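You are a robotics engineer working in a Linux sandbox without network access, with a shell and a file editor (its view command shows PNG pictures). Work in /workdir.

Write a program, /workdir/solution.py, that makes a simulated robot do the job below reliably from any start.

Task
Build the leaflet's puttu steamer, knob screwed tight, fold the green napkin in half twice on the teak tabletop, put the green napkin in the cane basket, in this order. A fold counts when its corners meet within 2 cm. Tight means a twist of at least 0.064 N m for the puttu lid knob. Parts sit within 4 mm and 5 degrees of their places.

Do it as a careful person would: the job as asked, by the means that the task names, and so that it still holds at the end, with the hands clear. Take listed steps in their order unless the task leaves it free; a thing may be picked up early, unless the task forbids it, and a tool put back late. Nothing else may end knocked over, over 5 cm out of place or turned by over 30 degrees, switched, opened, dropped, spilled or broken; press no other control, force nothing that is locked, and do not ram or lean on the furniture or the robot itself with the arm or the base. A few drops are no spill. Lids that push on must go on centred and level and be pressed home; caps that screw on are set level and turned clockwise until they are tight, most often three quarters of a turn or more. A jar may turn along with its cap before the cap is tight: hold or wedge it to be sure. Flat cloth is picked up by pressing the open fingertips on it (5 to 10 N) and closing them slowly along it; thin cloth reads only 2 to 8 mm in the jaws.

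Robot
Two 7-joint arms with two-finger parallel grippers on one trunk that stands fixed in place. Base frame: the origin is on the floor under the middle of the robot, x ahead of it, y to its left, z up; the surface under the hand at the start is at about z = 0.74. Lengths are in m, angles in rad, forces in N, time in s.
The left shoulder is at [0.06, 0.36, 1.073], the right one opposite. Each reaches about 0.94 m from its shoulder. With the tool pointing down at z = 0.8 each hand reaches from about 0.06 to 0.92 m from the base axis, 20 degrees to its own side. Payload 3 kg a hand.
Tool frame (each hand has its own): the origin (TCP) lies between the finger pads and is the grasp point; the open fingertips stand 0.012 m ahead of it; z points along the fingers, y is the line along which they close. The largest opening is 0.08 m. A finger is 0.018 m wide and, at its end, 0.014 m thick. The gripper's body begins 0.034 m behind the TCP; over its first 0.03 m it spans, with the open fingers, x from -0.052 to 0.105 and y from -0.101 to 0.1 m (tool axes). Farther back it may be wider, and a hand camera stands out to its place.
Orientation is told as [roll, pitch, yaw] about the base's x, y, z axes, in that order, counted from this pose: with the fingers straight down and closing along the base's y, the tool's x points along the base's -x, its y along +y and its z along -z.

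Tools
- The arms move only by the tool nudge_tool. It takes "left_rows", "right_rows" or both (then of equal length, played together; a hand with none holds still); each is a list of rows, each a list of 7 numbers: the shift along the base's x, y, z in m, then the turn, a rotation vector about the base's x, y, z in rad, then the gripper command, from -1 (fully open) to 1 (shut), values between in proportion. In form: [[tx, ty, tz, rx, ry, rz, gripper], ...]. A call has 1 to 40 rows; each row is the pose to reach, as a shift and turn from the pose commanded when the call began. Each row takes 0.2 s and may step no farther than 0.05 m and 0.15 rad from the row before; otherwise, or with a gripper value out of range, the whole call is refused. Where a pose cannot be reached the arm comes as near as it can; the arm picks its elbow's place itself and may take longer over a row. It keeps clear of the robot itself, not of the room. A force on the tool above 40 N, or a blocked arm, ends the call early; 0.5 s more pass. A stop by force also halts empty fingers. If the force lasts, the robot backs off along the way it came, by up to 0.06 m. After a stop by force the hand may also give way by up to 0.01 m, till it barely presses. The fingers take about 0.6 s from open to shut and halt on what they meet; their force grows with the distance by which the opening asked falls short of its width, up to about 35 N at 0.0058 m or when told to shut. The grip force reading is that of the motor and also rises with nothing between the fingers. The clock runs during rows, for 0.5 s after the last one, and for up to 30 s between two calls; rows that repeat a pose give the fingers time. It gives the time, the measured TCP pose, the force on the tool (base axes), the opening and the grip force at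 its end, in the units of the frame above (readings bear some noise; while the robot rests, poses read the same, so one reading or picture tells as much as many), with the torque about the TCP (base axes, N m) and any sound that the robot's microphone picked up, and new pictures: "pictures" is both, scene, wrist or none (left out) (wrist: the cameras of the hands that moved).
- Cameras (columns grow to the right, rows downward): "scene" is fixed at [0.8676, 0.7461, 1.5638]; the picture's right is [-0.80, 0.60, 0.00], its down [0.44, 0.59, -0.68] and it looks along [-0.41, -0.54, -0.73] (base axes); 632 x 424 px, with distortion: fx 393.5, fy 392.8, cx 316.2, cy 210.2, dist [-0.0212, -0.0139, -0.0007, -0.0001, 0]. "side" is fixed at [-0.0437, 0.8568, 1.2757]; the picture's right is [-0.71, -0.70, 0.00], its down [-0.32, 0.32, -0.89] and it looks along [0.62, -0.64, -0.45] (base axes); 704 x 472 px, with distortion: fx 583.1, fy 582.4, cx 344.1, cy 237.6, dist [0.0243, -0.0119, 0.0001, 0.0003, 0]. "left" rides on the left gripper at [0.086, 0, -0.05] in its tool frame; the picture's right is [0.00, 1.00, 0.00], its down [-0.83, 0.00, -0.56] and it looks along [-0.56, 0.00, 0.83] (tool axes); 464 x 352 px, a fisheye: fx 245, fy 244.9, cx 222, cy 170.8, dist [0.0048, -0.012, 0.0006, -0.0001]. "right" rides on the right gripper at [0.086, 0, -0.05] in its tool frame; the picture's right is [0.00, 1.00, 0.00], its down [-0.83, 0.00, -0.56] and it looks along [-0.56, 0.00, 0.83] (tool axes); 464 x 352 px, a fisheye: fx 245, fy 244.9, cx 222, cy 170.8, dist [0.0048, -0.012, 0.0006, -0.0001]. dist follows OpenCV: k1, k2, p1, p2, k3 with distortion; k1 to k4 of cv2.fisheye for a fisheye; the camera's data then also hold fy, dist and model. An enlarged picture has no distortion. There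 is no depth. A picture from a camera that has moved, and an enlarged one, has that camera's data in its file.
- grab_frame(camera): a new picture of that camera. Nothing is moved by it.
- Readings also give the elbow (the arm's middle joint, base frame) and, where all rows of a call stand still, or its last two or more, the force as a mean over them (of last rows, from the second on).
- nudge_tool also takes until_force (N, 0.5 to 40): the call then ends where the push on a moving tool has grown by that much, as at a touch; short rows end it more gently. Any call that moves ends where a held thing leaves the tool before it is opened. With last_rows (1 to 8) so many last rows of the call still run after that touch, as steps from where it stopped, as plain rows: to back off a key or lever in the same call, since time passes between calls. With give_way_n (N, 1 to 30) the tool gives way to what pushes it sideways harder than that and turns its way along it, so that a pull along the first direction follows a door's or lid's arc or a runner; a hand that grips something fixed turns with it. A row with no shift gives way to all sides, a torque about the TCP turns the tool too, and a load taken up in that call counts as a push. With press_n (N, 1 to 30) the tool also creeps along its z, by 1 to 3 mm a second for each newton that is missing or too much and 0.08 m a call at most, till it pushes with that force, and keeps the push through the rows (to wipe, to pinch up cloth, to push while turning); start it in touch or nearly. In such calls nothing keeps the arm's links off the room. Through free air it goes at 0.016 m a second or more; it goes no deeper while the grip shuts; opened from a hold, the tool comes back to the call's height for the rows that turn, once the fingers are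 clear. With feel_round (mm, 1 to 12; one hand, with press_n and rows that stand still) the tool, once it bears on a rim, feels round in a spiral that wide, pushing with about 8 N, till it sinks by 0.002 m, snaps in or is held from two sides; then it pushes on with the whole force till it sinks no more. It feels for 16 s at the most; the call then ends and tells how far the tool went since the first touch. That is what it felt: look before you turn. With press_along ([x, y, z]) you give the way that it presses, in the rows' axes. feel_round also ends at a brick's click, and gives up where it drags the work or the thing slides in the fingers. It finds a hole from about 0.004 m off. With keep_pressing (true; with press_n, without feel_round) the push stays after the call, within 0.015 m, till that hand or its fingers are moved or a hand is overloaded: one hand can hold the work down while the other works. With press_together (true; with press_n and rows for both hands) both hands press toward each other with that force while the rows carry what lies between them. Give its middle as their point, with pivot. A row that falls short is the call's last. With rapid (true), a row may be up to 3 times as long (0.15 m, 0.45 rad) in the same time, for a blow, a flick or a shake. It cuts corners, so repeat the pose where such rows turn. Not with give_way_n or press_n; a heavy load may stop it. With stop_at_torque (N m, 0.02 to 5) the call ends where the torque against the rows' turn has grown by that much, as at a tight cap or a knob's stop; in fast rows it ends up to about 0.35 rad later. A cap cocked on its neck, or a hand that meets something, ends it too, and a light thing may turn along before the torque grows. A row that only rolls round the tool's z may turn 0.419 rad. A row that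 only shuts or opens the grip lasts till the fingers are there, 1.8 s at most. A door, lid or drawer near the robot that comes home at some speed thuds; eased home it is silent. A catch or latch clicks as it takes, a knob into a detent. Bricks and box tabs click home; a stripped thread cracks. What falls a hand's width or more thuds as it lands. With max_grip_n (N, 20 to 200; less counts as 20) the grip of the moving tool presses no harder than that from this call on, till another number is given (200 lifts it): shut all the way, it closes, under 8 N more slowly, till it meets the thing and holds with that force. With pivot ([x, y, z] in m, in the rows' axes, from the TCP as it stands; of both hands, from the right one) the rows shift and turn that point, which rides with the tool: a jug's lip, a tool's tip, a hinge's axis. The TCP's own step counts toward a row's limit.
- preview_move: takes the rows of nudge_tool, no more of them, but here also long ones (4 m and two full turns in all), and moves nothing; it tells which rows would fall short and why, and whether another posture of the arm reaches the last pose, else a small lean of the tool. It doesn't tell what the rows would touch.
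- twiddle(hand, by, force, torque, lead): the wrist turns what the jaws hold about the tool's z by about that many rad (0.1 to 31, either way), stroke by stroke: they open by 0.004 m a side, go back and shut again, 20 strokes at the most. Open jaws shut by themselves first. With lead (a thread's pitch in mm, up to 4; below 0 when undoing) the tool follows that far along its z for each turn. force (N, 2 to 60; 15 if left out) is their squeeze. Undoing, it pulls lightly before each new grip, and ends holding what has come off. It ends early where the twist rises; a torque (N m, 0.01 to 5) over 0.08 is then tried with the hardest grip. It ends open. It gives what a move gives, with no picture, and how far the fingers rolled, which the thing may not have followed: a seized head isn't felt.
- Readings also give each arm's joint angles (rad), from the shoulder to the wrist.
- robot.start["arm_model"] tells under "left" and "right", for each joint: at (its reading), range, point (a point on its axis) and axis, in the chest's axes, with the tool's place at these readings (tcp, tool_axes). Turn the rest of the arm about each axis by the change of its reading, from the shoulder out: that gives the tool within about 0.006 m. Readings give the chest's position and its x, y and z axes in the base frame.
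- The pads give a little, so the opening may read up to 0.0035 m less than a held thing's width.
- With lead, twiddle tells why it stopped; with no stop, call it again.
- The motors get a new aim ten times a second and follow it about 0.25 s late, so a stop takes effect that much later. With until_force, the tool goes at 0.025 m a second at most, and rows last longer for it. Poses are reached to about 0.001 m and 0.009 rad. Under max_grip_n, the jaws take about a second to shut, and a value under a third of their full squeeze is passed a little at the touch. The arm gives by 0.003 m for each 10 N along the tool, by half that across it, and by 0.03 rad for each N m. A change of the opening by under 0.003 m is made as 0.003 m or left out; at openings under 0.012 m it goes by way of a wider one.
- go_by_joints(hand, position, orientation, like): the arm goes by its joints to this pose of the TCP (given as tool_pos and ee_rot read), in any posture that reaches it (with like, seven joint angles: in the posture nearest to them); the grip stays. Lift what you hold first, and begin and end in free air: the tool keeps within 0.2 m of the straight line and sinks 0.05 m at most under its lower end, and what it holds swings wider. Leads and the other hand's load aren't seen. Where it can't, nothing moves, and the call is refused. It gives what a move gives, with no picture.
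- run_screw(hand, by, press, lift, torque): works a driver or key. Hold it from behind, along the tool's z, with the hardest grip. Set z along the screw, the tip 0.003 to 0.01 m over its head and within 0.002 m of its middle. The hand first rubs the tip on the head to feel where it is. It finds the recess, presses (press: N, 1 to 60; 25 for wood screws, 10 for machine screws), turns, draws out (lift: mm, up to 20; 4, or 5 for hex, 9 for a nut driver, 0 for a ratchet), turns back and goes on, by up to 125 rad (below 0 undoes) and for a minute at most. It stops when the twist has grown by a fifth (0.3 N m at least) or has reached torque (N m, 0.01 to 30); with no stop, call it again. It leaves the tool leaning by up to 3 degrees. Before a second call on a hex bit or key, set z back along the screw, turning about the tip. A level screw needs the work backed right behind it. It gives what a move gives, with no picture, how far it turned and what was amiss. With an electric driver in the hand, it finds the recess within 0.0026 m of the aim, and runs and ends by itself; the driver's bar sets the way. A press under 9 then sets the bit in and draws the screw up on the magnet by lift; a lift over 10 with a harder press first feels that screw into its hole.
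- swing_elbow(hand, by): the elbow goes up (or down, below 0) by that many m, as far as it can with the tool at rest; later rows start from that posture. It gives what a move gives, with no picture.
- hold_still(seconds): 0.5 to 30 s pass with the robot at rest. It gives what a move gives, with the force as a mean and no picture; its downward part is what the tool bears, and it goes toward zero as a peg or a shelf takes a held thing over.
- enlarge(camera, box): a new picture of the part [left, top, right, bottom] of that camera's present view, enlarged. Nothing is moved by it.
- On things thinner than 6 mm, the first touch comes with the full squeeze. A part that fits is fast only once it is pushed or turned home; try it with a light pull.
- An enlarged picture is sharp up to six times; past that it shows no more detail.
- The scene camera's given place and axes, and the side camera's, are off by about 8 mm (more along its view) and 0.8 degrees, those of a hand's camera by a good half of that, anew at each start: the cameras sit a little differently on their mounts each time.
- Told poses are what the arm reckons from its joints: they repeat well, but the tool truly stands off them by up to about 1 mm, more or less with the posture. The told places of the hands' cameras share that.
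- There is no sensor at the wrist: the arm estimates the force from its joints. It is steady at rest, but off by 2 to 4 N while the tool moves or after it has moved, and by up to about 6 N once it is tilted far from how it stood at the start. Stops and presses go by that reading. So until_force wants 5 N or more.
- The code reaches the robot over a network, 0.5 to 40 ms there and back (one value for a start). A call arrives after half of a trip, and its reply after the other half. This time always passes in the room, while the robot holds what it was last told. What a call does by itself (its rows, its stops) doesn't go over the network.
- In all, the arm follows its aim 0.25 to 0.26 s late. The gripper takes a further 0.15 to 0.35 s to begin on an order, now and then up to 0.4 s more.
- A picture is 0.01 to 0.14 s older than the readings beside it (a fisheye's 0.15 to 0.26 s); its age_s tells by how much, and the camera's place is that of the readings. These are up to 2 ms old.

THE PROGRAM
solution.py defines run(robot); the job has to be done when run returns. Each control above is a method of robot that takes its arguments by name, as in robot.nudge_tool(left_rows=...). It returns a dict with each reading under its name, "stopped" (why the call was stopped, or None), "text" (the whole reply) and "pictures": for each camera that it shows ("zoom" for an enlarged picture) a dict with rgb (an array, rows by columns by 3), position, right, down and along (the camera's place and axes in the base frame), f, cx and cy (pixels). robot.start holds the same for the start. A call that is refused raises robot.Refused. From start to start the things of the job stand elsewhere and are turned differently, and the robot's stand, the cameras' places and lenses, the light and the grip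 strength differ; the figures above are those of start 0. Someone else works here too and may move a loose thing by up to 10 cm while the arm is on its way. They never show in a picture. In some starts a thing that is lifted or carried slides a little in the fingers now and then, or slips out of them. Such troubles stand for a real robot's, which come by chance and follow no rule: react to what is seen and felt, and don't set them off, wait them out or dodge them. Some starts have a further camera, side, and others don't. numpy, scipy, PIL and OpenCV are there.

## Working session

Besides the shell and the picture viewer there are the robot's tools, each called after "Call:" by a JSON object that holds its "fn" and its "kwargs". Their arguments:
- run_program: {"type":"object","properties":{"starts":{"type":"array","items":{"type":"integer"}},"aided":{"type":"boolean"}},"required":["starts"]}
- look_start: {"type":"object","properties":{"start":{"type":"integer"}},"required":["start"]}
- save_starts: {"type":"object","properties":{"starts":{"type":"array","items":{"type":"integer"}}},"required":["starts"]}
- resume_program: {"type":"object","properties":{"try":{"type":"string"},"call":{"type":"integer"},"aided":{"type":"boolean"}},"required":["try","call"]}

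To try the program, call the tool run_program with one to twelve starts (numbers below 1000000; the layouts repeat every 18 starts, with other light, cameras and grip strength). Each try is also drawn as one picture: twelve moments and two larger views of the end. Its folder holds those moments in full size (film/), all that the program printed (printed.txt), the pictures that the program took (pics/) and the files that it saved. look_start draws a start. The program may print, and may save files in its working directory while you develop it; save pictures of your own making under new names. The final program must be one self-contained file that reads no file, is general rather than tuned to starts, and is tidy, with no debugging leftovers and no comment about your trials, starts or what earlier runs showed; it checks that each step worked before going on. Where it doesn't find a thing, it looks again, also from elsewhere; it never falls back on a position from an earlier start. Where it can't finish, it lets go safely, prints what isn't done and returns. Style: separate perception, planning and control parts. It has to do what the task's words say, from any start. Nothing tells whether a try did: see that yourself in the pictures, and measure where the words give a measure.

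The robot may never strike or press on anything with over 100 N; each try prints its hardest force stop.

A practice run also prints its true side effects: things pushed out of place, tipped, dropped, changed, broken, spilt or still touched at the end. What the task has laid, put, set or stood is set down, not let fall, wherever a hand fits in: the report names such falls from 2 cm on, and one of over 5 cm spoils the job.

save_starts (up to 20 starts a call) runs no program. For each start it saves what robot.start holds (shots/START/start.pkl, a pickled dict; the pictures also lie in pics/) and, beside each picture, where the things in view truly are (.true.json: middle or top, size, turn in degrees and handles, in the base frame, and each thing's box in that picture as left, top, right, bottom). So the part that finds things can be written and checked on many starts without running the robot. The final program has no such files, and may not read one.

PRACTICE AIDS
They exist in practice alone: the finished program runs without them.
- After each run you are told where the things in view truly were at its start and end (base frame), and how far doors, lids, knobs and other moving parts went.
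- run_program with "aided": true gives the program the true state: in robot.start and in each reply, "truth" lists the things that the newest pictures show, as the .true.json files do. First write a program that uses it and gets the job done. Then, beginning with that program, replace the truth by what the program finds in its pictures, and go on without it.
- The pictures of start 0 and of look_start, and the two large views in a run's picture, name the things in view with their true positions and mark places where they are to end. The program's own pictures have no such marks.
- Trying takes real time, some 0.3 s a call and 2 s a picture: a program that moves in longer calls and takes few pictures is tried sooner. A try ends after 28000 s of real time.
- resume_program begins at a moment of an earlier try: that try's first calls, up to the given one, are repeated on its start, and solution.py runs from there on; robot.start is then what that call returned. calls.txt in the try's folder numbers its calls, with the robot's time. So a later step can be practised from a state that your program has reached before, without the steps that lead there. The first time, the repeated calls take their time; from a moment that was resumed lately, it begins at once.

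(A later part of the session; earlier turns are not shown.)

```bash
cd /workdir && cat src/00_geometry.py src/20_shapes.py src/42_clearance.py
```

```text
"""Build the puttu steamer, fold the green napkin twice and lay it in the cane basket.

The file has three parts: perception (pictures to places), planning (places to
hand poses) and control (hand poses to robot calls, each step checked).
"""
import contextlib
import functools
import itertools
import re
from dataclasses import dataclass, field, replace

import cv2
import numpy as np
from scipy import ndimage
from scipy.spatial import cKDTree
from scipy.spatial.transform import Rotation

HANDS = ("left", "right")
UP = np.array([0.0, 0.0, 1.0])
FINGERS_DOWN = np.diag([-1.0, 1.0, -1.0])
FULL_OPENING = 0.08
FINGERTIP = 0.012


class StepFailed(Exception):
    """A step could not be carried out or did not pass its check."""


def other(hand):
    return "right" if hand == "left" else "left"


def vec(*values):
    return np.array(values, dtype=float)


def norm(v):
    return np.linalg.norm(v, axis=-1)


def unit(v):
    v = np.asarray(v, dtype=float)
    return v / np.maximum(norm(v), 1e-12)[..., None]


def level(v):
    """The horizontal part of a vector."""
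    return vec(v[0], v[1], 0.0)


def at_height(p, z):
    return vec(p[0], p[1], z)


def heading(v):
    return float(np.arctan2(v[1], v[0]))


def toward(angle):
    return vec(np.cos(angle), np.sin(angle), 0.0)


def wrap(angle):
    return (angle + np.pi) % (2 * np.pi) - np.pi


def angle_between(a, b):
    return float(np.arccos(np.clip(unit(a) @ unit(b), -1.0, 1.0)))


def frame(origin, angle):
    """The level pose whose x axis has the given heading."""
    return Pose(origin, turn(UP * angle))


def turn(rotation_vector):
    return Rotation.from_rotvec(rotation_vector).as_matrix()


def turn_vector(matrix):
    return Rotation.from_matrix(matrix).as_rotvec()


def turn_onto(a, b):
    """The smallest rotation that takes direction a to direction b."""
    axis = np.cross(a, b)
    if norm(axis) < 1e-9:
        axis = np.cross(a, vec(0.6, 0.48, 0.64))
    return turn(unit(axis) * angle_between(a, b))


def pointing_down(yaw=0.0, lean=(0.0, 0.0)):
    """Tool axes with the fingers down, turned by yaw; the fingertips swing toward lean (rad)."""
    return turn(vec(lean[1], -lean[0], 0.0)) @ turn(UP * yaw) @ FINGERS_DOWN


@dataclass(frozen=True)
class Pose:
    p: np.ndarray
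    R: np.ndarray

    def __matmul__(self, local):
        if isinstance(local, Pose):
            return Pose(self.p + self.R @ local.p, self.R @ local.R)
        return self.p + np.asarray(local) @ self.R.T

    def inverse(self):
        return Pose(-self.R.T @ self.p, self.R.T)

    def shifted(self, shift):
        return Pose(self.p + shift, self.R)

    def raised(self, height):
        return self.shifted(UP * height)

    def nudged(self, change):
        """Shifted by change[:3] and turned about its own origin by change[3:]."""
        return Pose(self.p + change[:3], turn(change[3:]) @ self.R)

    def blend(self, goal, share):
        return self.nudged(share * np.r_[goal.p - self.p, turn_vector(goal.R @ self.R.T)])

    @property
    def axis(self):
        return self.R[:, 2]


# ---------------------------------------------------------------------------
# Perception: models of the things
# ---------------------------------------------------------------------------

def ring(radius, height, count):
    angles = np.linspace(0, 2 * np.pi, count, endpoint=False)
    return np.c_[radius * np.cos(angles), radius * np.sin(angles), np.full(count, height)]


def subdivided(line, spacing):
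    """Points along a polyline, with the direction of the line at each."""
    pieces = [(a + share * (b - a), unit(b - a)) for a, b in itertools.pairwise(line)
              for count in [int(norm(b - a) / spacing) + 1] for share in (np.arange(count) + 0.5) / count]
    return np.array(pieces).transpose(1, 0, 2)


@dataclass(frozen=True, eq=False)
class Turned:
    """A solid of revolution about z: its profile (radius, height) from the foot up, and its sharp rims."""
    profile: np.ndarray
    rims: np.ndarray
    is_vessel: bool

    def surface(self):
        closed = np.r_[[(0, self.profile[0, 1])], self.profile, [(0, self.profile[-1, 1])]][:-1 if self.is_vessel else None]
        outline = np.r_[self.profile, subdivided(closed, 0.008)[0]]
        return np.concatenate([ring(r, z, int(2 * np.pi * r / 0.006) + 6) for r, z in outline])

    def contains(self, points, margin=0.0):
        radii, heights = self.profile.T
        radius = np.interp(points[..., 2], heights + 1e-7 * np.arange(len(heights)), radii)
        return (norm(points[..., :2]) < radius + margin) & (np.abs(points[..., 2] - heights[[0, -1]].mean()) < np.ptp(heights) / 2 + margin)

    def flanks(self):
        return subdivided(self.profile, 0.003)

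    def contour(self, eye):
        """Points and tangents of the rims and of the flanks where they turn away from the eye."""
        rims = np.concatenate([ring(r, z, int(1200 * r) + 10) for r, z in self.rims])
        places, slopes = self.flanks
        cosines = (places[:, 0] + slopes[:, 0] * (eye[2] - places[:, 1]) / np.maximum(slopes[:, 1], 1e-6)) / (norm(eye[:2]) + 1e-9)
        limb = np.abs(cosines) < 0.97
        points, tangents = [rims], [unit(np.cross(UP, rims))]
        for side in (-1, 1):
            angles = heading(eye) + side * np.arccos(cosines[limb])
            for result, (radial, axial) in ((points, places[limb].T), (tangents, slopes[limb].T)):
                result.append(np.c_[radial * np.cos(angles), radial * np.sin(angles), axial])
        return np.concatenate(points), np.concatenate(tangents)


@dataclass(frozen=True, eq=False)
class Part:
    """A part of the steamer. Its frame has the origin in the middle of the foot, z up the axis and x along the handle."""
    name: str
    body: Turned
    side_tilt: float
    handle: Turned = None

    @property
    def height(self):
        return self.body.profile[-1, 1]

    @property
    def radius(self):
        return self.body.profile[:, 0].max()

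    @property
    def solids(self):
        return [(Pose(np.zeros(3), np.eye(3)), self.body)] + [(HANDLE_FRAME, self.handle)] * (self.handle is not None)

    def surface(self):
        return np.concatenate([place @ solid.surface for place, solid in self.solids])

    def contains(self, points, margin=0.0):
        return np.any([solid.contains(place.inverse() @ points, margin) for place, solid in self.solids], axis=0)

    def hides(self, points, eye):
        rays = points[:, None] + unit(eye - points)[:, None] * np.geomspace(0.002, 0.16, 24)[:, None]
        return self.contains(rays, -0.0006).any(axis=1)

    def contour(self, eye):
        pieces = [(place @ points, tangents @ place.R.T) for place, solid in self.solids
                  for points, tangents in [solid.contour(place.inverse() @ eye)]]
        points, tangents = map(np.concatenate, zip(*pieces))
        shown = ~self.hides(points, eye)
        return points[shown], tangents[shown]

    def contrast(self, steps):
        return np.hypot(0.5 * steps[..., BRIGHTNESS], steps[..., WARMTH])


@dataclass(frozen=True, eq=False)
class Slab:
    """A yellowish box on the table, with its origin in the middle of its underside."""
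    name: str
    size: np.ndarray

    @property
    def corners(self):
        return np.array([(1, 1, 2), (-1, 1, 2), (-1, -1, 2), (1, -1, 2), (1, 1, 2)]) * self.size / 2

    def covers(self, points, margin=0.0):
        return (np.abs(points[..., :2]) < self.size[:2] / 2 + margin).all(axis=-1)

    def contour(self, eye):
        """The upper edges of the sides that face away from the eye."""
        points, tangents = subdivided(self.corners, 0.008)
        straight = norm(points[:, None] - self.corners).min(axis=1) > 0.03
        shown = straight & ((np.cross(tangents, UP) * (eye - points)).sum(axis=1) < 0)
        return points[shown], tangents[shown]

    def contrast(self, steps):
        return np.maximum(2 * steps[..., YELLOWNESS] - 2 * np.abs(steps[..., WARMTH]), 0)


def millimetres(*rows):
    return np.array(rows, dtype=float) / 1000


def turned(profile, rims, is_vessel=False):
    return Turned(millimetres(*profile), millimetres(*rims), is_vessel)


HANDLE_FRAME = Pose(vec(0, 0, 0.048), turn(vec(0, np.pi / 2, 0)))
POT = Part("pot", turned([(48, 0), (56.5, 10), (57.5, 45), (52, 58), (35.5, 78), (35.5, 98)], [(35.3, 98)], True), np.radians(90))
NOZZLE = Part("nozzle", turned([(32, 0), (32, 8), (40, 8), (40, 10), (9, 22), (9, 41), (5, 44)], [(40, 10), (4.5, 44)]),
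              np.radians(136))
CUP = Part("cup", turned([(22, 0), (22, 2), (13.8, 8.5), (13.8, 16), (24, 18), (36.5, 34), (43, 62)], [(42.7, 62), (22, 1)], True),
           np.radians(68), turned([(7, 45), (7, 92)], [(7, 92)]))
SIEVE = Part("sieve", turned([(21, 0), (21, 3), (4.5, 3), (4.5, 12), (6.5, 12), (6.5, 28)], [(21, 3), (6, 28)]), np.radians(120))
LID = Part("lid", turned([(37.5, 0), (37.5, 6), (45, 6), (45, 9), (36, 14.5), (20, 20.5), (7.2, 22), (7.2, 30), (2.5, 30), (2.5, 40)],
                         [(45, 9), (7.2, 30)]), np.radians(144))
KNOB = Part("knob", turned([(10, 0), (11.7, 3), (11.7, 16), (9.2, 19)], [(9.2, 19), (10, 0), (11.7, 16), (11.7, 3)]), np.radians(90))
PARTS = (POT, NOZZLE, CUP, SIEVE, LID, KNOB)

TABLE = 0.74
BOARD = Slab("board", vec(0.34, 0.26, 0.01))
BASKET = Slab("basket", vec(0.25, 0.25, 0.035))
BASKET_FLOOR = 0.005
LEAFLET_WIDTH, LEAFLET_DEPTH, LEAFLET_HEIGHT = 0.42, 0.193, 0.265
TABLE_DEPTH, SHELF_SETBACK, SHELF_UNDERSIDE = 0.78, 0.52, 1.35


# ---------------------------------------------------------------------------
# Planning: room for the hand and the arm
# ---------------------------------------------------------------------------

ARM_BALLS = 8


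def hand_boxes(opening):
    """The gripper as boxes (low corner, high corner) in the tool frame; the four of the fingers come first."""
    half = opening / 2
    boxes = []
    for side in (-1, 1):
        boxes.append([(-0.009, side * half, -0.008), (0.009, side * (half + 0.014), FINGERTIP)])
        boxes.append([(-0.011, side * half, -0.034), (0.011, side * (half + 0.027), -0.008)])
    boxes += [[(-0.03, -0.102, -0.11), (0.03, 0.102, -0.034)], [(-0.053, -0.04, -0.11), (0.107, 0.04, -0.034)],
              [(-0.06, -0.06, -0.25), (0.06, 0.06, -0.11)]]
    return np.sort(np.array(boxes), axis=1)


def hand_clearance(poses, boxes, points, most=0.03):
    """For each pose, the least distance from the boxes to the points."""
    room = np.full(len(poses), most)
    middles, halves = boxes.mean(axis=1).astype(np.float32), (np.diff(boxes, axis=1)[:, 0] / 2).astype(np.float32)
    for i, pose in enumerate(poses):
        local = ((points - pose.p) @ pose.R).astype(np.float32)
        local = local[((local > boxes[:, 0].min(axis=0) - most) & (local < boxes[:, 1].max(axis=0) + most)).all(axis=1)]
        if len(local):
            outside = np.abs(local[:, None] - middles) - halves
            room[i] = min(most, (norm(np.maximum(outside, 0)) + np.minimum(outside.max(axis=2), 0)).min())
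    return room


def arm_balls(arm, joints):
    """The arm from the elbow to the fingers as balls, the hand's last: centres for each row of joint angles, and radii."""
    p, R, points, axes = arm.forward(joints)
    elbow, wrist, side = points[:, 3], points[:, 4], axes[:, 5]
    balls = [(wrist + share * (elbow - wrist) + offset * side, radius) for share, offset, radius in (
        (1.0, 0.0, 0.075), (0.75, 0.0, 0.075), (0.5, 0.02, 0.062), (0.25, 0.05, 0.062), (0.0, 0.065, 0.062), (0.0, -0.025, 0.062))]
    balls += [(p + R @ vec(*place), radius) for *place, radius in (
        (0, 0, -0.24, 0.055), (0, 0, -0.18, 0.055), (0, 0.035, -0.125, 0.05), (0, -0.035, -0.125, 0.05),
        (0, 0, -0.07, 0.038), (0, 0.07, -0.07, 0.038), (0, -0.07, -0.07, 0.038), (0.086, 0, -0.055, 0.026),
        (0, 0.03, -0.012, 0.022), (0, -0.03, -0.012, 0.022))]
    return np.stack([centre for centre, _ in balls], axis=1), np.array([radius for _, radius in balls])


def gap_between(first, second):
    """The least gap between two sets of balls, row by row."""
    (a, a_radii), (b, b_radii) = first, second
    return (norm(a[:, :, None] - b[:, None]) - a_radii[:, None] - b_radii).min(axis=(1, 2))


class Space:
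    """Judges hand poses by their ease: 1 where there is room to spare, below 0 where the pose cannot be taken."""

    def __init__(self, arms, room, without=()):
        self.arms, self.room = arms, room
        self.points = room.obstacles(without)
        self.tree = cKDTree(self.points)

    def parked(self, hand):
        return Pose(vec(0.4, 0.55, 1.13) if hand == "left" else vec(0.38, self.room.ends[0] + 0.18, 1.05), pointing_down())

    def hand_room(self, poses, opening, most=0.03):
        boxes = hand_boxes(opening)
        corners = np.array([corner for box in boxes[4:] for corner in itertools.product(*box.T)])
        corners = np.array([pose @ corners for pose in poses])
        to_room = np.minimum(corners[..., 2] - self.room.floor(corners), self.room.to_walls(corners) - 0.02).min(axis=1)
        return np.minimum(hand_clearance(poses, boxes, self.points, most), to_room)

    def arm_room(self, hand, joints):
        centres, radii = arm_balls(self.arms[hand], joints)
        to_things = np.minimum(self.tree.query(centres, distance_upper_bound=0.15)[0], centres[..., 2] - TABLE)
        return (np.minimum(self.room.to_walls(centres), to_things) - radii)[:, :ARM_BALLS].min(axis=1)

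    def ease(self, hand, poses, opening, berth=0.012):
        """The ease of each pose, and the joint angles for it."""
        joints, margin = self.arms[hand].solve(poses)
        ease = np.minimum((margin - 0.02) / 0.15, self.arm_room(hand, joints) / 0.03).clip(None, 1)
        open_ones = np.flatnonzero(ease > 0)
        if len(open_ones):
            room = self.hand_room([poses[i] for i in open_ones], opening, berth + 0.002)
            ease[open_ones] = np.minimum(ease[open_ones], (room - 0.002) / berth)
        return ease, joints

    def mutual_ease(self, joints, least_gap=-0.002):
        """The ease that the two arms leave each other, for rows of joint angles {hand: rows}."""
        return ((gap_between(*(arm_balls(self.arms[hand], joints[hand]) for hand in HANDS)) - least_gap) / 0.03).clip(None, 1)

    def lone_ease(self, hand, poses, opening, berth=0.012):
        """As ease, while the other hand is parked."""
        ease, joints = self.ease(hand, poses, opening, berth)
        idle = self.arms[other(hand)].solve([self.parked(other(hand))])[0]
        return np.minimum(ease, self.mutual_ease({hand: joints, other(hand): idle}, 0.012)), joints

    def path_ease(self, paths, opening):
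        """The least ease along the paths {hand: poses}, which are to be followed without a change of posture."""
        solved = {hand: (self.ease if len(paths) == 2 else self.lone_ease)(hand, path, opening) for hand, path in paths.items()}
        joints = {hand: rows for hand, (_, rows) in solved.items()}
        if max(np.abs(np.diff(rows, axis=0)).max() for rows in joints.values()) > 1.5:
            return -1.0
        return min([ease.min() for ease, _ in solved.values()] + ([self.mutual_ease(joints).min()] if len(paths) == 2 else []))

    def relaxed(self, hand, pose, least_lean=0.0):
        """The pose leaned so that the wrist is within easy reach and before the shelf; the higher the hand, the more it may lean."""
        shoulder = self.arms[hand].shoulder
        outward = level(pose.p - shoulder)
        wrist = shoulder + unit(outward) * np.clip(norm(outward), 0.36, 0.7 - 0.35 * max(0.0, pose.p[2] - 1.0))
        if pose.p[2] > SHELF_UNDERSIDE - 0.42:
            wrist[0] = min(wrist[0], self.room.front + SHELF_SETBACK - 0.14)
        lean = level(pose.p - wrist) / 0.22
        most = np.clip(4 * (pose.p[2] - TABLE - 0.04), least_lean, 0.8)
        return pose.nudged(np.r_[0, 0, 0, np.cross(unit(lean), UP) * min(norm(lean), most)])

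    def lifted(self, hand, pose, height):
        """The pose raised to at least that height, and kept off the shoulder, where the arm could not fold enough."""
        rise = max(0.0, height - pose.p[2])
        outward = level(pose.p - 0.2 * pose.axis - self.arms[hand].shoulder)
        return pose.shifted(UP * rise + unit(outward) * np.clip(0.33 - norm(outward), 0, rise / 2))

    def is_short_way(self, hand, start, goal, joints):
        """Whether the hand can go straight to a near goal with room to spare, and the arm's posture has not strayed."""
        if norm(goal.p - start.p) > 0.2 or norm(turn_vector(goal.R @ start.R.T)) > 2.2:
            return False
        ease, angles = self.lone_ease(hand, [start.blend(goal, share) for share in np.linspace(0, 1, 12)], FULL_OPENING, 0.02)
        return ease[1:-1].min() > 0.5 and np.abs(np.diff(np.r_[[joints], angles], axis=0)).max() < 0.4

    def route(self, hand, start, goal, opening):
        """The lowest poses over start and goal between which the arm can swing by its joints."""
        arm, routes = self.arms[hand], []
        for height in np.arange(0.88, 1.2, 0.06):
            ends = [self.lifted(hand, pose, height) for pose in (start, goal)]
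            joints, margins = arm.solve(ends)
            between = np.linspace(*joints, 14)[1:-1]
            poses = [Pose(p, R) for p, R in zip(*arm.forward(between)[:2])]
            room = min(self.arm_room(hand, between).min(), self.hand_room(poses, opening, 0.05).min())
            routes.append((min(room, 0.04) - (margins[1] < 0) - 0.5 * (margins[0] < 0), ends))
            if routes[-1][0] >= 0.04:
                break
        return max(routes, key=lambda route: route[0])[1]


# ---------------------------------------------------------------------------
# Planning: where to look from
# ---------------------------------------------------------------------------

LOOKER = "left"
ALL_ROUND = np.arange(24) * np.pi / 12


def viewpoint(point, distance, yaw, elevation, above_axis=0.2):
    """The tool pose from which the hand camera sees the point a little above its axis, clear of the fingers."""
    R = turn(UP * yaw) @ turn(vec(0, elevation - np.pi / 2 + CAMERA_SLANT - above_axis, 0)) @ FINGERS_DOWN
    sight = vec(-np.sin(CAMERA_SLANT - above_axis), 0, np.cos(CAMERA_SLANT - above_axis))
    return Pose(point - R @ (distance * sight + CAMERA_MOUNT), R)


def sight_angles(tool, points):
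    """The angles (to the right, downward) at which the hand camera sees the points."""
    local = (tool.inverse() @ points - CAMERA_MOUNT) @ turn(vec(0, -CAMERA_SLANT, 0))
    off_axis = np.arctan2(norm(local[:, :2]), local[:, 2])
    return unit(local[:, 1::-1] * (1, -1)) * off_axis[:, None]


def share_in_sight(tool, points):
    right, down = sight_angles(tool, points).T
    return np.mean((np.abs(right) < 0.85) & (down > -0.67) & (down < 0.28))


def plan_look(space, joints, points, distances, elevations, yaws):
    """The easiest pose from which the looking hand sees the points; joints are its present angles."""
    middle = (points.min(axis=0) + points.max(axis=0)) / 2
    options = list(itertools.product(enumerate(distances), enumerate(elevations), yaws))
    poses = [viewpoint(middle, distance, yaw, elevation) for (_, distance), (_, elevation), yaw in options]
    if not poses:
        raise StepFailed("there is no side left from which to look")
    ease, angles = space.lone_ease(LOOKER, poses, FULL_OPENING, 0.025)
    ranks = np.array([first + second for (first, _), (second, _), _ in options])
    shown = np.array([share_in_sight(pose, points) for pose in poses])
    score = np.where(ease > 0, np.minimum(ease, 0.7) + 3 * shown - 0.1 * ranks - 0.03 * np.abs(angles - joints).max(axis=1), -np.inf)
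    if not np.isfinite(score.max()):
        raise StepFailed(f"there is no place from which to look at {np.round(middle, 2)}")
    return poses[np.argmax(score)]
```

```bash
cd /workdir && cat src/60_rig.py src/62_pilot.py src/22_fit.py
```

```text
# ---------------------------------------------------------------------------
# Control: the robot's calls
# ---------------------------------------------------------------------------

ROW_TIME = 0.2
MAX_ROWS = 40
ARM_STIFFNESS = 4500


class Rig:
    """The robot with its latest readings, moved by absolute poses."""

    def __init__(self, robot):
        self.robot = robot
        self.readings = dict(robot.start)
        chest = Pose(np.array(self.readings["chest position"]), np.array(self.readings["chest axes"]).T)
        self.arms = {hand: ArmModel(robot.start["arm_model"][hand], chest) for hand in HANDS}
        self.opening = {hand: FULL_OPENING if self.width(hand) > 0.02 else 0.0 for hand in HANDS}

    def call(self, control, **arguments):
        try:
            reply = getattr(self.robot, control)(**arguments)
        except self.robot.Refused as refusal:
            raise StepFailed(f"{control} was refused: {refusal}") from refusal
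        self.readings.update(reply)
        return reply

    def pose(self, hand):
        axes = Rotation.from_euler("xyz", self.readings[hand + "_ee_rot"]).as_matrix() @ FINGERS_DOWN
        return Pose(np.array(self.readings[hand + "_tool_pos"]), axes)

    def joints(self, hand):
        return np.array(self.readings[hand + "_joint angles"])

    def width(self, hand):
        return self.readings[hand + "_grip_width"]

    def force(self, hand):
        return np.array(self.readings[hand + "_wrist_force"])

    def torque(self, hand):
        return np.array(self.readings[hand + "_wrist_torque"])

    def wait(self, seconds):
        self.call("hold_still", seconds=seconds)

    def play(self, steps, go_on=False, **options):
        """Play {hand: [(pose, opening), ...]} and give the last reply; with go_on, a loss of what is held does not end it."""
        total, done = len(next(iter(steps.values()))), 0
        while True:
            rows = {}
            for hand, row_goals in steps.items():
                start = self.pose(hand)
                rows[hand] = np.array([np.r_[pose.p - start.p, turn_vector(pose.R @ start.R.T), 1 - 2 * opening / FULL_OPENING]
                                       for pose, opening in row_goals[done:done + MAX_ROWS]])
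                if done and norm(rows[hand][0, :3]) > 0.045:
                    return self.play({hand: [(self.pose(hand).blend(goals[done][0], 0.5), goals[done][1]), *goals[done:]]
                                      for hand, goals in steps.items()}, go_on, **options)
            turned = np.max([norm(r[:, 3:6]) for r in rows.values()], axis=0)
            count = int(np.argmax(turned > 2.8)) or len(turned)
            reply = self.call("nudge_tool", **{hand + "_rows": r[:count].tolist() for hand, r in rows.items()}, **options)
            lost = go_on and re.search(r"row (\d+).*left the tool", reply["stopped"] or "")
            done += int(lost[1]) if lost else count
            for hand, row_goals in steps.items():
                self.opening[hand] = row_goals[done - 1][1]
            if lost:
                reply["stopped"] = None
            if done == total or reply["stopped"] or "out of reach" in reply["text"]:
                return reply

    def follow(self, paths, speed=0.2, spin=0.6, rest=0, **options):
        """Take the hands through their waypoints {hand: [pose, ...]} together."""
        steps = {hand: [] for hand in paths}
        legs = {hand: list(itertools.pairwise([self.pose(hand), *path])) for hand, path in paths.items()}
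        for leg in zip(*legs.values()):
            seconds = max(max(norm(b.p - a.p) / speed, norm(turn_vector(b.R @ a.R.T)) / spin) for a, b in leg)
            count = max(1, int(np.ceil(seconds / ROW_TIME - 0.1)))
            for hand, (a, b) in zip(paths, leg):
                steps[hand] += [(a.blend(b, (i + 1) / count), self.opening[hand]) for i in range(count)]
        return self.play({hand: rows + rows[-1:] * rest for hand, rows in steps.items()}, **options)

    def glide(self, paths, within=0.003, lever=0.06, **options):
        """As follow, but the hands have to arrive; a small miss is corrected. A miss in angle counts with the lever."""
        for _ in range(3):
            reply = self.follow(paths, **options)
            paths = {hand: path[-1:] for hand, path in paths.items()}
            miss = max(max(norm(self.pose(hand).p - goal.p), lever * norm(turn_vector(self.pose(hand).R @ goal.R.T)))
                       for hand, (goal,) in paths.items())
            if reply["stopped"] or miss < within or "out of reach" in reply["text"]:
                break
        if reply["stopped"] or miss > 0.006:
            raise StepFailed(f"a hand did not get to its place ({reply['stopped'] or 'out of reach'})")

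    def move(self, hand, *path, **options):
        return self.glide({hand: path}, **options)

    def swing(self, hand, pose):
        """Go to a pose in free air, by the joints where the arm has to change its posture."""
        joints, margin = (x[0] for x in self.arms[hand].solve([pose]))
        if margin < 0:
            raise StepFailed(f"the {hand} hand cannot reach {np.round(pose.p, 2)}")
        angles = Rotation.from_matrix(pose.R @ FINGERS_DOWN).as_euler("xyz")
        self.call("go_by_joints", hand=hand, position=pose.p.tolist(), orientation=angles.tolist(), like=joints.tolist())

    def loads(self, hands):
        return {hand: self.force(hand)[2] for hand in hands}

    def bear_down(self, unloaded, force, gap):
        """Press the fingertips, which stand over a surface by about the gap, on it till the loads {hand: load} have grown by that force."""
        for step in range(4):
            missing = {hand: force - self.force(hand)[2] + idle for hand, idle in unloaded.items()}
            if max(map(abs, missing.values())) < 0.35 * force:
                return
            depths = {hand: np.clip(missing[hand] / ARM_STIFFNESS, -0.002, 0.002) + gap * (step == 0) for hand in missing}
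            self.play({hand: [(self.pose(hand).raised(-depth), self.opening[hand])] for hand, depth in depths.items()}, go_on=True)

    def jaws(self, hands, *openings, **options):
        """Take the fingers of the hands through the openings."""
        return self.play({hand: [(self.pose(hand), opening) for opening in openings] for hand in hands}, go_on=True, **options)


# ---------------------------------------------------------------------------
# Control: moving about the room and looking
# ---------------------------------------------------------------------------

class Pilot:
    """Takes the hands from place to place and keeps the picture of the room."""

    def __init__(self, robot):
        self.rig, self.room, self.mount = Rig(robot), Room(), Mount()

    def space(self, without=()):
        return Space(self.rig.arms, self.room, without)

    def travel(self, hand, goal):
        """Go to the goal, straight if it is near and the way is free, else over everything and down on it from above."""
        rig, space = self.rig, self.space()
        if space.is_short_way(hand, rig.pose(hand), goal, rig.joints(hand)):
            rig.move(hand, goal, spin=0.7)
            return
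        up, over = space.route(hand, rig.pose(hand), goal, rig.opening[hand])
        if norm(up.p - rig.pose(hand).p) > 0.005:
            rig.follow({hand: [up]})
        try:
            rig.swing(hand, over)
        except StepFailed:
            rig.swing(hand, space.parked(hand))
            rig.swing(hand, over)
        if norm(goal.p - rig.pose(hand).p) > 0.004:
            rig.move(hand, goal)

    def park(self, hand):
        place = self.space().parked(hand)
        if norm(self.rig.pose(hand).p - place.p) > 0.05:
            self.travel(hand, place)

    def lens(self):
        return self.rig.call("grab_frame", camera=LOOKER)["pictures"][LOOKER]

    def glance(self, hand):
        """The whole picture of a hand's camera; that of the hand which does not look about is taken to show mostly teak."""
        rig = self.rig
        view = View(rig.call("grab_frame", camera=hand)["pictures"][hand], rig.pose(hand), rig.width(hand), self.mount)
        if hand != LOOKER:
            view.mount = Mount(cast=colour_cast(view))
        return view

    def picture(self, points, margin):
        """A picture from the looking hand, enlarged round the points."""
        rig = self.rig
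        tool, opening = rig.pose(LOOKER), rig.width(LOOKER)
        pixels = vec(self.lens["cx"], self.lens["cy"]) + self.lens["f"] * sight_angles(tool, points)
        border = self.lens["f"] * margin / norm(points.mean(axis=0) - tool @ CAMERA_MOUNT)
        box = np.array([pixels.min(axis=0) - border, pixels.max(axis=0) + border]).clip(0, self.lens["rgb"].shape[1::-1])
        return View(rig.call("enlarge", camera=LOOKER, box=box.astype(int).ravel().tolist())["pictures"]["zoom"], tool, opening, self.mount)

    def look(self, points, margin, distances, elevations, yaws=ALL_ROUND):
        self.park(other(LOOKER))
        self.travel(LOOKER, plan_look(self.space(), self.rig.joints(LOOKER), points, distances, elevations, yaws))
        self.rig.wait(0.5)
        return self.picture(points, margin)

    def look_round(self, points, margin, distances, elevations, count):
        """Pictures of the points from so many sides, as far apart as can be reached, so that the camera's errors cancel."""
        views = [self.look(points, margin, distances, elevations)]
        for apart in (2.9, 2.3, 1.5, 1.5, 1.0)[2 * (count > 2):]:
            taken = np.array([heading(points.mean(axis=0) - view.told.p) for view in views])
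            if len(views) < count:
                with contextlib.suppress(StepFailed):
                    views.append(self.look(points, margin, distances, elevations, ALL_ROUND[np.abs(wrap(ALL_ROUND[:, None] - taken)).min(axis=1) > apart]))
        return views

    def overviews(self):
        """Pictures of the whole table from high up."""
        self.park(other(LOOKER))
        for side in (0.2, 0.35, 0.05):
            self.travel(LOOKER, viewpoint(vec(0.56, side, TABLE), 0.58, np.pi, 1.5, 0.1))
            self.rig.wait(0.5)
            yield self.glance(LOOKER)

    def overlook(self):
        """Find the table and its furniture in one picture, and give that picture."""
        for view in self.overviews():
            try:
                self.mount.cast = colour_cast(view)
                vars(self.room).update(vars(find_room(view)))
                return view
            except StepFailed as trouble:
                print(f"Looking over the table: {trouble}.")
        raise StepFailed("the table with the board and the basket cannot be made out")

    def survey(self):
        """Find everything, and with the board as a gauge the true place of the hand's camera."""
        room, overview = self.room, self.overlook()
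        views = self.look_round(room.board @ (BOARD.corners * (1.15, 1.5, 1)), 0.02, (0.42, 0.38, 0.46), (1.2, 1.35, 1.05), 3)
        board = fit({BOARD: room.board}, [overview, *views], (0.012, 0.008, 0.005, 0.003, 0.002, 0.0015), mount=self.mount)[BOARD]
        vars(room).update(vars(find_room(overview)), board=board, napkin=rough_napkin(overview))
        for part in (POT, LID, NOZZLE, CUP, SIEVE, KNOB):
            pose = find_part(part, views, room)
            if pose is not None:
                room.parts[part] = pose
        room.parts = fit({BOARD: board, **room.parts}, [overview, *views], FINE, mount=self.mount)
        room.board = room.parts.pop(BOARD)
        for part in PARTS:
            if part not in room.parts:
                room.parts[part] = self.search(part)

    def search(self, part):
        """Look for a part ever farther from where it was last seen."""
        room = self.room
        first = room.parts[part].p if part in room.parts else room.board.p
        middles = [first, *sorted((vec(room.front + 0.24, y, TABLE) for y in np.arange(-0.2, room.ends[1] - 0.1, 0.25)), key=lambda p: norm(p - first))]
        for middle, size in zip(middles, [0.15] + [0.24] * len(middles)):
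            pose = find_part(part, self.look_round(middle + ring(size, 0, 8), 0.02, (0.38, 0.43, 0.33), (1.2, 1.35, 1.05), 2), room)
            if pose is not None:
                return pose
        raise StepFailed(f"the {part.name} is nowhere to be seen")

    def inspect(self, part, pose):
        """The part's pose as seen from close by, or None if it is not there."""
        middle = np.array([pose @ (UP * part.height / 2)])
        margin = 0.03 + (0.09 if part.handle else max(part.radius, part.height / 2))
        distances = 0.16 + part.height / 2 + vec(0, 0.03, 0.07, 0.12)
        views = self.look_round(middle, margin, distances, (1.15, 1.0, 1.3), 2)
        pose = find_part(part, views, self.room)
        if part is not KNOB or pose is None:
            return pose
        if right_way_up(pose, views) is None:
            yaws = heading(pose.axis) + np.add.outer((0, np.pi), (0, -0.25, 0.25, -0.45, 0.45)).ravel()
            views.append(self.look(middle, margin, distances, (0.65, 0.8), yaws))
            pose = refine(part, pose, views)[0]
        return right_way_up(pose, views) or pose

    def locate(self, part):
        """Find the part, wherever it is now, and note its pose."""
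        for attempt in range(3):
            if attempt or part not in self.room.parts:
                self.room.parts[part] = self.search(part)
            pose = self.inspect(part, self.room.parts[part])
            if pose is not None:
                self.room.parts[part] = pose
                return pose
        raise StepFailed(f"the {part.name} cannot be made out")


# ---------------------------------------------------------------------------
# Perception: fitting models to edges
# ---------------------------------------------------------------------------

FREE = vec(0.02, 0.02, 0.02, 0.5, 0.5, 0.5)
LEVEL = vec(0.02, 0.02, 0.02, 1e-5, 1e-5, 0.5)
NUDGE = vec(0.001, 0.001, 0.001, 1e-5, 1e-5, 1e-5)
FLAT = vec(0.02, 0.02, 1e-5, 1e-5, 1e-5, 0.2)
MOUNT_SPREAD = vec(0.003, 0.003, 0.007, 0.006, 0.006, 0.008)
EDGE_NOISE = 0.002
ROUGH, FINE = (0.008, 0.006, 0.004, 0.003, 0.002, 0.0015), (0.003, 0.002, 0.0012, 0.0008)


class Edges:
    """The edges that a picture shows near the contour of a model."""

    def __init__(self, model, pose, view, reach, others=()):
        eye = view.camera().p
        points, tangents = model.contour(pose.inverse() @ eye)
        places = pose @ points
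        pixels = view.project(places)
        along = view.project(pose @ (points + 0.001 * tangents)) - pixels
        scale = view.pixels_per_metre(places)
        shown = view.sees(pixels) & (norm(along) > 0.0003 * scale)
        for part, at in others:
            shown &= ~part.hides(at.inverse() @ places, at.inverse() @ eye)
        self.view, self.points, self.scale = view, points[shown], scale[shown]
        self.normals = unit(along[shown])[:, ::-1] * (1, -1)
        span = max(2.0, reach * np.median(self.scale)) if shown.any() else 2.0
        offsets = np.arange(-np.ceil(2 * span) - 3, np.ceil(2 * span) + 4) / 2
        across = pixels[shown, None] + offsets[:, None] * self.normals[:, None]
        beside = 1.5 * unit(along[shown])[:, None]
        profile = sum(sample(view.raw_colours, across + k * beside) for k in (-1, 0, 1)) / 3
        contrast = model.contrast(profile[:, 4:] - profile[:, :-4])
        offsets = offsets[2:-2]
        peak = np.pad((contrast[:, 1:-1] >= contrast[:, :-2]) & (contrast[:, 1:-1] > contrast[:, 2:]), ((0, 0), (1, 1)))
        best = np.argmax(peak * np.sqrt(contrast) * np.exp(-0.5 * (offsets / span) ** 2), axis=1).clip(1, len(offsets) - 2)
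        before, top, after = (contrast[np.arange(len(best)), best + k] for k in (-1, 0, 1))
        self.offsets = offsets[best] + 0.25 * np.clip((after - before) / np.maximum(2 * top - before - after, 1e-6), -1, 1)
        self.strengths = peak.any(axis=1) * np.clip((top - 0.03) / 0.12, 0, 1)
        self.found = pixels[shown] + self.offsets[:, None] * self.normals

    def misses(self, pose, error=None):
        """How far the contour lies off the edges, in metres."""
        return ((self.view.project(pose @ self.points, error) - self.found) * self.normals).sum(axis=1) / self.scale

    @property
    def agreement(self):
        tolerance = np.maximum(0.8, 0.0005 * self.scale)
        return self.strengths * np.exp(-0.5 * (self.offsets / tolerance) ** 2)


def fit(poses, views, reaches, spread=None, others=(), mount=None):
    """Move the models {model: pose} onto the edges in the views; with a mount, find the camera's place as well."""
    start, error = dict(poses), None if mount is None else mount.error
    spreads = [spread if spread is not None else FLAT if isinstance(model, Slab) else FREE for model in poses]
    prior = np.diag(np.concatenate(spreads + [MOUNT_SPREAD] * (mount is not None)) ** -2.0)
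    change = np.zeros(len(prior))

    def moved(values):
        return {model: pose.nudged(values[6 * i:6 * i + 6]) for i, (model, pose) in enumerate(start.items())}

    for reach in reaches:
        poses = moved(change)
        hiding = [*others, *((model, pose) for model, pose in poses.items() if isinstance(model, Part))]
        found = [(model, Edges(model, pose, view, reach, [h for h in hiding if h[0] is not model]))
                 for model, pose in poses.items() for view in views]

        def misses(values):
            placed = moved(values)
            return np.concatenate([edges.misses(placed[model], None if mount is None else error + values[-6:]) for model, edges in found])

        miss = misses(change)
        slopes = np.array([misses(change + 1e-5 * step) - miss for step in np.eye(len(change))]).T / 1e-5
        strengths, step = np.concatenate([edges.strengths for _, edges in found]), np.zeros(len(change))
        for _ in range(4):
            weights = strengths / (1 + ((miss + slopes @ step) / (0.25 * reach)) ** 2) / EDGE_NOISE ** 2
            step = -np.linalg.solve(slopes.T * weights @ slopes + prior, slopes.T * weights @ miss + prior @ change)
        change += step
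        if mount is not None:
            mount.error = error + change[-6:]
    return moved(change)


def agreement(model, pose, views, others=()):
    """The share of the model's contour that the pictures bear out."""
    marks = np.concatenate([Edges(model, pose, view, 0.001, others).agreement for view in views])
    return marks.sum() / (len(marks) + 8)
```

```bash
cd /workdir && cat tmp/a_common.py tmp/c_common.py tmp/e_f1.py dev/exp.sh dev/dbg.py dev/v.sh; ls runs/063*; cat runs/063*/report* 2>/dev/null | head -50
```

```text
def tcheck(tag,S,q):
    t=TRUTH.get(NAMES[S])
    if t and q is not None: log('  ',tag,S.name,'err',np.round(1000*(q@vec(.0245*(S is CUP),0,S.height/2)-t['centre']),1),'tilt %.0f/%d'%(np.degrees(angle_between(q.axis,UP)),t['tilt']),'true',t['centre'],t['yaw'])
    else: log('  ',tag,S.name,'NONE',t and t['centre'])
CNT=[0]; KEEP=[True]
_lr=Pilot.look
def _lk(P,*a,**k):
    v=_lr(P,*a,**k); CNT[0]+=1
    if KEEP[0]: keep('v%02d'%CNT[0],v)
    return v
Pilot.look=_lk
_insp=Pilot.inspect
def inspect(P,S,q):
    n=CNT[0]; r=_insp(P,S,q); tcheck('inspect v%d-%d #%d t%s'%(n+1,CNT[0],P.rig.ncall,P.rig.readings['time']),S,r); return r
Pilot.inspect=inspect
_low=Builder.lower
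def lower(B,goal):
    h=_low(B,goal); log('   lower',B.grip.part.name,'h %.1f'%(1000*h),'dxy',np.round(1000*(B.tool.p-goal.p)[:2],1),'w',B.rig.width('left'),'F',B.rig.force('left')); tcheck('held',B.grip.part,B.room.parts[B.grip.part]); return h
Builder.lower=lower
_cl=Builder.close
def close(B,g):
    try: _cl(B,g)
    finally: log('   close',g.part.name,'pitch %.1f'%g.pitch,B.rig.width('left'),g.width)
Builder.close=close
_add=Builder.add
def add(B,S):
    _add(B,S); B.pilot.glance(LOOKER); log('ADDED',S.name,'#%d'%B.rig.ncall,'t',B.rig.readings['time'],'real %.0f'%(time.time()-T0),'foot',B.foot); tlog('on',*[x for x in B.stack+[S] if NAMES[x] in TRUTH])
Builder.add=add
_sc=Builder.screw
def screw(B,a,n):
    z=B.tool.p[2]; y=[TRUTH[NAMES[S]]['yaw'] for S in (KNOB,LID,CUP)]; _sc(B,a,n); log('   screw %.1f sunk %.1f'%(n,1000*(z-B.tool.p[2])),'yaws',y,[TRUTH[NAMES[S]]['yaw'] for S in (KNOB,LID,CUP)],'T',B.rig.readings['left_wrist_torque'])
Builder.screw=screw
def print(*a): log('PRINT',*a); builtins.print(*a)
SH={'n':0}
def corners(): return np.array(TRUTH['green napkin']['own_corners'])
def snap(g):
    g.call('grab_frame',camera='scene'); return corners()
mm=lambda x:np.round(1000*np.asarray(x)).astype(int).tolist()
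def wrist(g,name,hands=HANDS,box=(110,90,340,350)):
    for h in hands: cv2.imwrite(name+h[0]+'.png',g.call('enlarge',camera=h,box=list(box))['pictures']['zoom']['rgb'][:,:,::-1])
def spread(c): return sorted(mm([norm(c[i]-c[j]) for i,j in itertools.combinations(range(4),2)]))
_look=Folder.look
def look(F):
    KEEP[0]=False; N=_look(F); SH['n']+=1; name=SH['name']='n%02d'%SH['n']; SH['N']=N; SH['view']=F.view; keep(name,F.view); extra=''
    c=corners() if 'green napkin' in TRUTH else None
    if N.is_folded(0) and c is not None:
        S=Sheet(N); ideal=S.place(SQUARE*HALF); k=[int(np.argmin(norm(c-p))) for p in ideal]
        extra='sheet '+' '.join('%d:s%.0f/d%.0f/z%.0f'%(k[i],1000*s,1000*norm(level(c[k[i]]-ideal[i])),1000*(c[k[i],2]-F.room.floor(c[k[i]]))-1) for i,s in sorted(enumerate(S.shortfall(SQUARE*HALF)),key=lambda e:k[e[0]]))+' hems %s'%mm(S.gaps[:,1:-1].max(axis=1))
    elif F.folds and c is not None: extra='d %s z %s'%(spread(c),mm(c[:,2]-.741))
    cv2.imwrite(name+'.png',draw_nap(N,F.view,TRUTH))
    if F.folds: zoom_at(F.rig,name+'_s',N.middle,.24 if len(F.folds)<2 else .14)
    log('LOOK',name,'%.2f'%N.share,'f%d'%len(F.folds),int(N.is_folded(len(F.folds))),mm(bounding_rectangle(N.outline)[1]),extra,'#%d'%F.rig.ncall,'t%.0f'%F.rig.readings['time'],'real %.0f'%(time.time()-T0)); return N
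Folder.look=look
_co=Folder.carry_out
def carry_out(F,C):
    name=SH['name']; H=C.hang; im=draw_nap(SH['N'],SH['view'],TRUTH,list(H.points)); D=lambda q:np.degrees(heading(q.R[:,0]))
    kind='turn' if isinstance(C,Turnover) else 'stow' if H.pinned else 'fold' if H.length<.2 else 'one' if not H.span else 'thru' if H.slack>.041 else 'hem'
    kind+='P'*C.lay.plough+'F'*H.flipped
    log(' PLAN',kind,'span %.3f'%H.span,'%.0f>%.0f'%(D(H.edge),D(C.lay.end)),mm(C.lay.end.p[:2]-[F.room.front,0]),'run %.2f'%C.lay.run,'rake %.2f'%H.rake,H.splays or '',''.join(h[0] for h in C.sides))
    cv2.putText(im,'%s %.0f>%.0f'%(kind,D(H.edge),D(C.lay.end)),(90,im.shape[0]-8),0,.8,(255,255,255),2); cv2.imwrite(name+'.png',im)
    _co(F,C)
Folder.carry_out=carry_out
_stroke=Folder.open_flaps
def stroke(F,lines):
    im=draw_nap(SH['N'],SH['view'],TRUTH); I=lambda p:tuple(np.round(SH['N'].plan.cells(np.array(p))).astype(int)); ok=[]
    for l in lines:
        s=plan_stroke(F.pilot.space(),l,STROKE_HEIGHT,'left'); ok.append(s[0][0] if s else '-'); cv2.arrowedLine(im,I(l[0]),I(l[1]),(255,255,0) if s else (0,0,255),1)
    cv2.imwrite(SH['name']+'.png',im); log(' STROKE',''.join(ok)); _stroke(F,lines)
Folder.open_flaps=stroke
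_iron=Folder.iron
def iron(F,N):
    s=plan_ironing(F.pilot.space(),N,F.folds); log(' IRON',s and (s[0][0],mm(norm(s[1][1].p-s[1][0].p)))); _iron(F,N)
Folder.iron=iron
_taut=Folder.draw_taut
def taut(s,c):
    r=_taut(s,c); log('  taut %.3f -> %.3f'%(c.hang.span,r)); return r
Folder.draw_taut=taut
_pinch=Folder.pinch
def pinch(s,c):
    try: _pinch(s,c)
    finally: log('  pinch',[s.rig.width(h) for h in c.sides],'z',[round(1000*float(s.rig.pose(h).p[2]-c.picks[h].p[2]),1) for h in c.sides],'#%d'%s.rig.ncall)
Folder.pinch=pinch
_brush=Folder.brush_out
def brush(s,hands,ahead):
    p=s.rig.pose(hands[0]).p; _brush(s,hands,ahead); log('  brush %.3f open %.3f'%((s.rig.pose(hands[0]).p-p)@ahead,s.rig.opening[hands[0]]))
Folder.brush_out=brush
_share=green_share
def green_share(v,p):
    r=_share(v,p); log('  covered %.2f'%r); return r
@guarded
def run(P):
    import traceback
    KEEP[0]=False
    P.survey(); log('mount',P.mount.error*1000,'front',P.room.front)
    for S in PARTS: tcheck('survey',S,P.room.parts.get(S))
    B=Builder(P)
    try: B.build(); log('BUILT t',P.rig.readings['time'],'#%d'%P.rig.ncall)
    except Exception: log(traceback.format_exc())
    F=Folder(P); F.fold_and_stow(); log('STOWED',dists()[1])
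#!/bin/bash
# solution.py = all sources + debug helpers + experiment from stdin
cd /workdir; cat src/*.py dev/dbg.py - > solution.py; python3 -m py_compile solution.py
import builtins, pickle, time, json, os, sys, traceback
_trace=open('trace.txt','w')
np.set_printoptions(precision=4,suppress=True,linewidth=170)
_log=open('log.txt','w'); T0=time.time()
def log(*a): builtins.print(*a,file=_log,flush=True)
TRUTH={}
_call=Rig.call
def _note(r):
    for t in r.get('truth') or []: TRUTH[t['name']+('T' if 'top' in t else '')]=t
def call(s,control,**k):
    r=_call(s,control,**k); _note(r); s.ncall=getattr(s,'ncall',0)+1
    odd=[l for l in r['text'].split('\n') if not l.startswith(('time','left_','right_','chest','left joints allow','right joints allow','taken','stops so far')) and 'cx and cy' not in l]
    if odd: log('  #%d t=%s'%(s.ncall,s.readings['time']),control,' | '.join(odd)[:400])
    R=s.readings; hs=[h for h in HANDS if h+'_rows' in k or k.get('hand')==h] or ['left']
    builtins.print('#%d t=%s %s'%(s.ncall,R['time'],control),sys._getframe(1).f_code.co_name,'<'.join(f.name for f in traceback.extract_stack()[-7:-2][::-1]),{a:(len(b) if a.endswith('rows') else b) for a,b in k.items() if a not in('like','position','orientation','box')},*['%s p %s r %s w %s gf %s F %s T %s'%(h[0],R[h+'_tool_pos'],R[h+'_ee_rot'],R[h+'_grip_width'],R[h+'_grasp_force'],R[h+'_wrist_force'],R[h+'_wrist_torque']) for h in hs],r['stopped'] or '',file=_trace,flush=True)
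    return r
Rig.call=call
def state(g,h,tag=''):
    r=g.readings; log(tag,h,'#%d'%g.ncall,'t',r['time'],'real %.0f'%(time.time()-T0),'p',g.pose(h).p,'rot',r[h+'_ee_rot'],'F',g.force(h),'w',g.width(h),'gf',r[h+'_grasp_force'],'q',np.round(g.joints(h),2))
def keep(name,v):
    v=pickle.loads(pickle.dumps({k:(x.p,x.R) if isinstance(x,Pose) else x for k,x in vars(v).items() if k not in('raw_colours','hidden','mount')}|{'error':v.mount.error,'cast':v.mount.cast,'truth':dict(TRUTH)}))
    pickle.dump(v,open(name+'.vw','wb'))
def _project(c,P):
    A=np.array([c['right'],c['down'],c['along']]); q=(np.array(P)-c['position'])@A.T
    return np.stack([c['cx']+c['f']*q[:,0]/q[:,2],c['cy']+c['f']*q[:,1]/q[:,2]],1)
_cams={}
def zoom_at(g,name,P,rad,cam='scene'):
    if cam not in _cams: _cams[cam]=g.robot.start['pictures'].get(cam) or g.call('grab_frame',camera=cam)['pictures'][cam]
    c=_cams[cam]; H,W=c['rgb'].shape[:2]; u=_project(c,np.array([P]))[0]; k=c['f']*rad/norm(np.array(P)-c['position'])
    try: p=g.call('enlarge',camera=cam,box=[int(x) for x in (max(0,u[0]-k),max(0,u[1]-k),min(W,u[0]+k),min(H,u[1]+k))])['pictures']['zoom']; cv2.imwrite(name+'.png',p['rgb'][:,:,::-1])
    except StepFailed: pass
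def guarded(f):
    def run(robot):
        import traceback
        P=Pilot(robot); P.rig.ncall=0; _note(robot.start)
        try: f(P)
        except Exception: log(traceback.format_exc())
        log('end t %s real %.0f'%(P.rig.readings['time'],time.time()-T0))
    return run
NAMES={POT:'puttu pot',NOZZLE:'steam nozzle',CUP:'puttu cup',SIEVE:'sieve disc',LID:'puttu cup lid',KNOB:'puttu lid knob'}
def tpose(S):
    t=TRUTH[NAMES[S]]; R=turn(UP*np.radians(t['yaw'])); c=np.array(t['centre'])
    return Pose(c-R@[.0245 if S is CUP else 0,0,S.height/2],R)
def tlog(tag,*Ss):
    for S in Ss:
        t=TRUTH[NAMES[S]]; log(' ',tag,S.name,'foot',tpose(S).p,'yaw',t['yaw'],'tilt',t['tilt'])
def cd(tag):
    if 'green napkin' not in TRUTH: return
    c=np.array(TRUTH['green napkin']['own_corners']); log(tag,'dist',{f'{i}{j}':round(1000*norm(c[i]-c[j])) for i,j in itertools.combinations(range(4),2)},c.tolist())
    return c
def draw_nap(N,view,truth=None,marks=()):
    P=N.plan; im=sample(view.rgb,view.project(P.grid))[:,:,::-1].copy(); I=lambda p:tuple(np.round(P.cells(np.array(p))).astype(int))
    for p,h in zip(N.outline,N.hem):
        cv2.circle(im,I(p),1,(255,80,0) if h>.3 else (0,0,0),-1)
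    for t in N.tips:
        if t.likeness>.3: cv2.putText(im,'%.2f'%t.likeness,I(t.p-.025*t.inward-[0,.02,0]),0,.7,(0,255,255),2)

    if truth and 'green napkin' in truth:
      for i,c in enumerate(truth['green napkin']['own_corners']): cv2.circle(im,I(c),4,(0,0,255),-1); cv2.putText(im,'%d:%d'%(i,round(c[2]*1000-741)),I(np.array(c)+[.022,.004,0]),0,.6,(80,80,255),2)
    for m in marks: cv2.drawMarker(im,I(m),(255,255,0),0,22,2)
    cv2.putText(im,'%.2f'%N.share,(5,im.shape[0]-8),0,.8,(255,255,255),2)
    return im[::-1,::-1] if 0 else im
def restore(P,s):
    g=P.rig; R=P.room; D=SAVED[s]; TRUTH.update({k:v for k,v in D['truth'].items() if k not in TRUTH})
    P.mount.cast=np.array(D['cast']); P.mount.error=np.array(D['error'])
    t=TRUTH['teak tabletopT']['top']; R.front=t[0]-.39; R.ends=(t[1]-.7775,t[1]+.7775)
    def fp(n,off): t=TRUTH[n]; return frame(at_height(t['centre'],TABLE),np.radians(t['yaw']+off))
    R.board=fp('yellow prep board',90); R.basket=fp('cane basket',90); R.leaflet=fp('puttu steamer leaflet',90)@frame(vec(-.0965,0,0),0)
    R.parts={S:tpose(S) for S in PARTS if NAMES[S] in TRUTH}; c=np.array(TRUTH['green napkin']['corners']+TRUTH['green napkin']['own_corners']); R.napkin=c*[1,1,0]+[0,0,TABLE]
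def closeup(P,name,p,d=.2,el=.5,r=.06,yaws=ALL_ROUND):
    try: v=P.look(np.array([p]),r,(d,d+.04),(el,el+.15,el+.3),yaws); cv2.imwrite(name+'.png',v.rgb[:,:,::-1])
    except StepFailed as e: log('closeup',name,e)
#!/bin/bash
# dev/v.sh RUN starts... : compact log
r=$1; shift
for s in "$@"; do echo "== $s"; grep -vE "pinch \[|taut|^mount|changed by as much|^end" runs/${r}_start$s/log.txt | sed -E 's/ real [0-9]*//; s/nudge_tool//; s/ t=[0-9.]*//; s/ #[0-9]+ t[0-9]+$//; s/ run [0-9.]+//; s/ rake 0.00//; s/span //; s/  lr$//; s/stopped in row [0-9]+ \((.)[a-z]* hand\): the force on the tool passed its limit.*/40N\1/; s/(.)[a-z]* hand out of reach.*: the arm ([a-z ]*).*/OOR\1 \2/; s/, /,/g; s/LOOK //; s/sheet //; s/PLAN //; s/ open 0.040//; s/covered /cv/; s/PRINT /!/' | awk '{ if ($1 ~ /^n[0-9][0-9]$/) printf "\n%s", $0; else {$1=$1; printf " | %s", $0}}' | cut -c1-230; echo; done
calls.txt
film
film.png
log.txt
n01.png
n01.vw
n02.png
n02.vw
n02_s.png
n03.png
n03.vw
n03_s.png
n04.png
n04.vw
n04_h.png
n04_s.png
n05.png
n05.vw
n05_s.png
n06.png
n06.vw
n06_s.png
pics
printed.txt
solution.py
trace.txt
```

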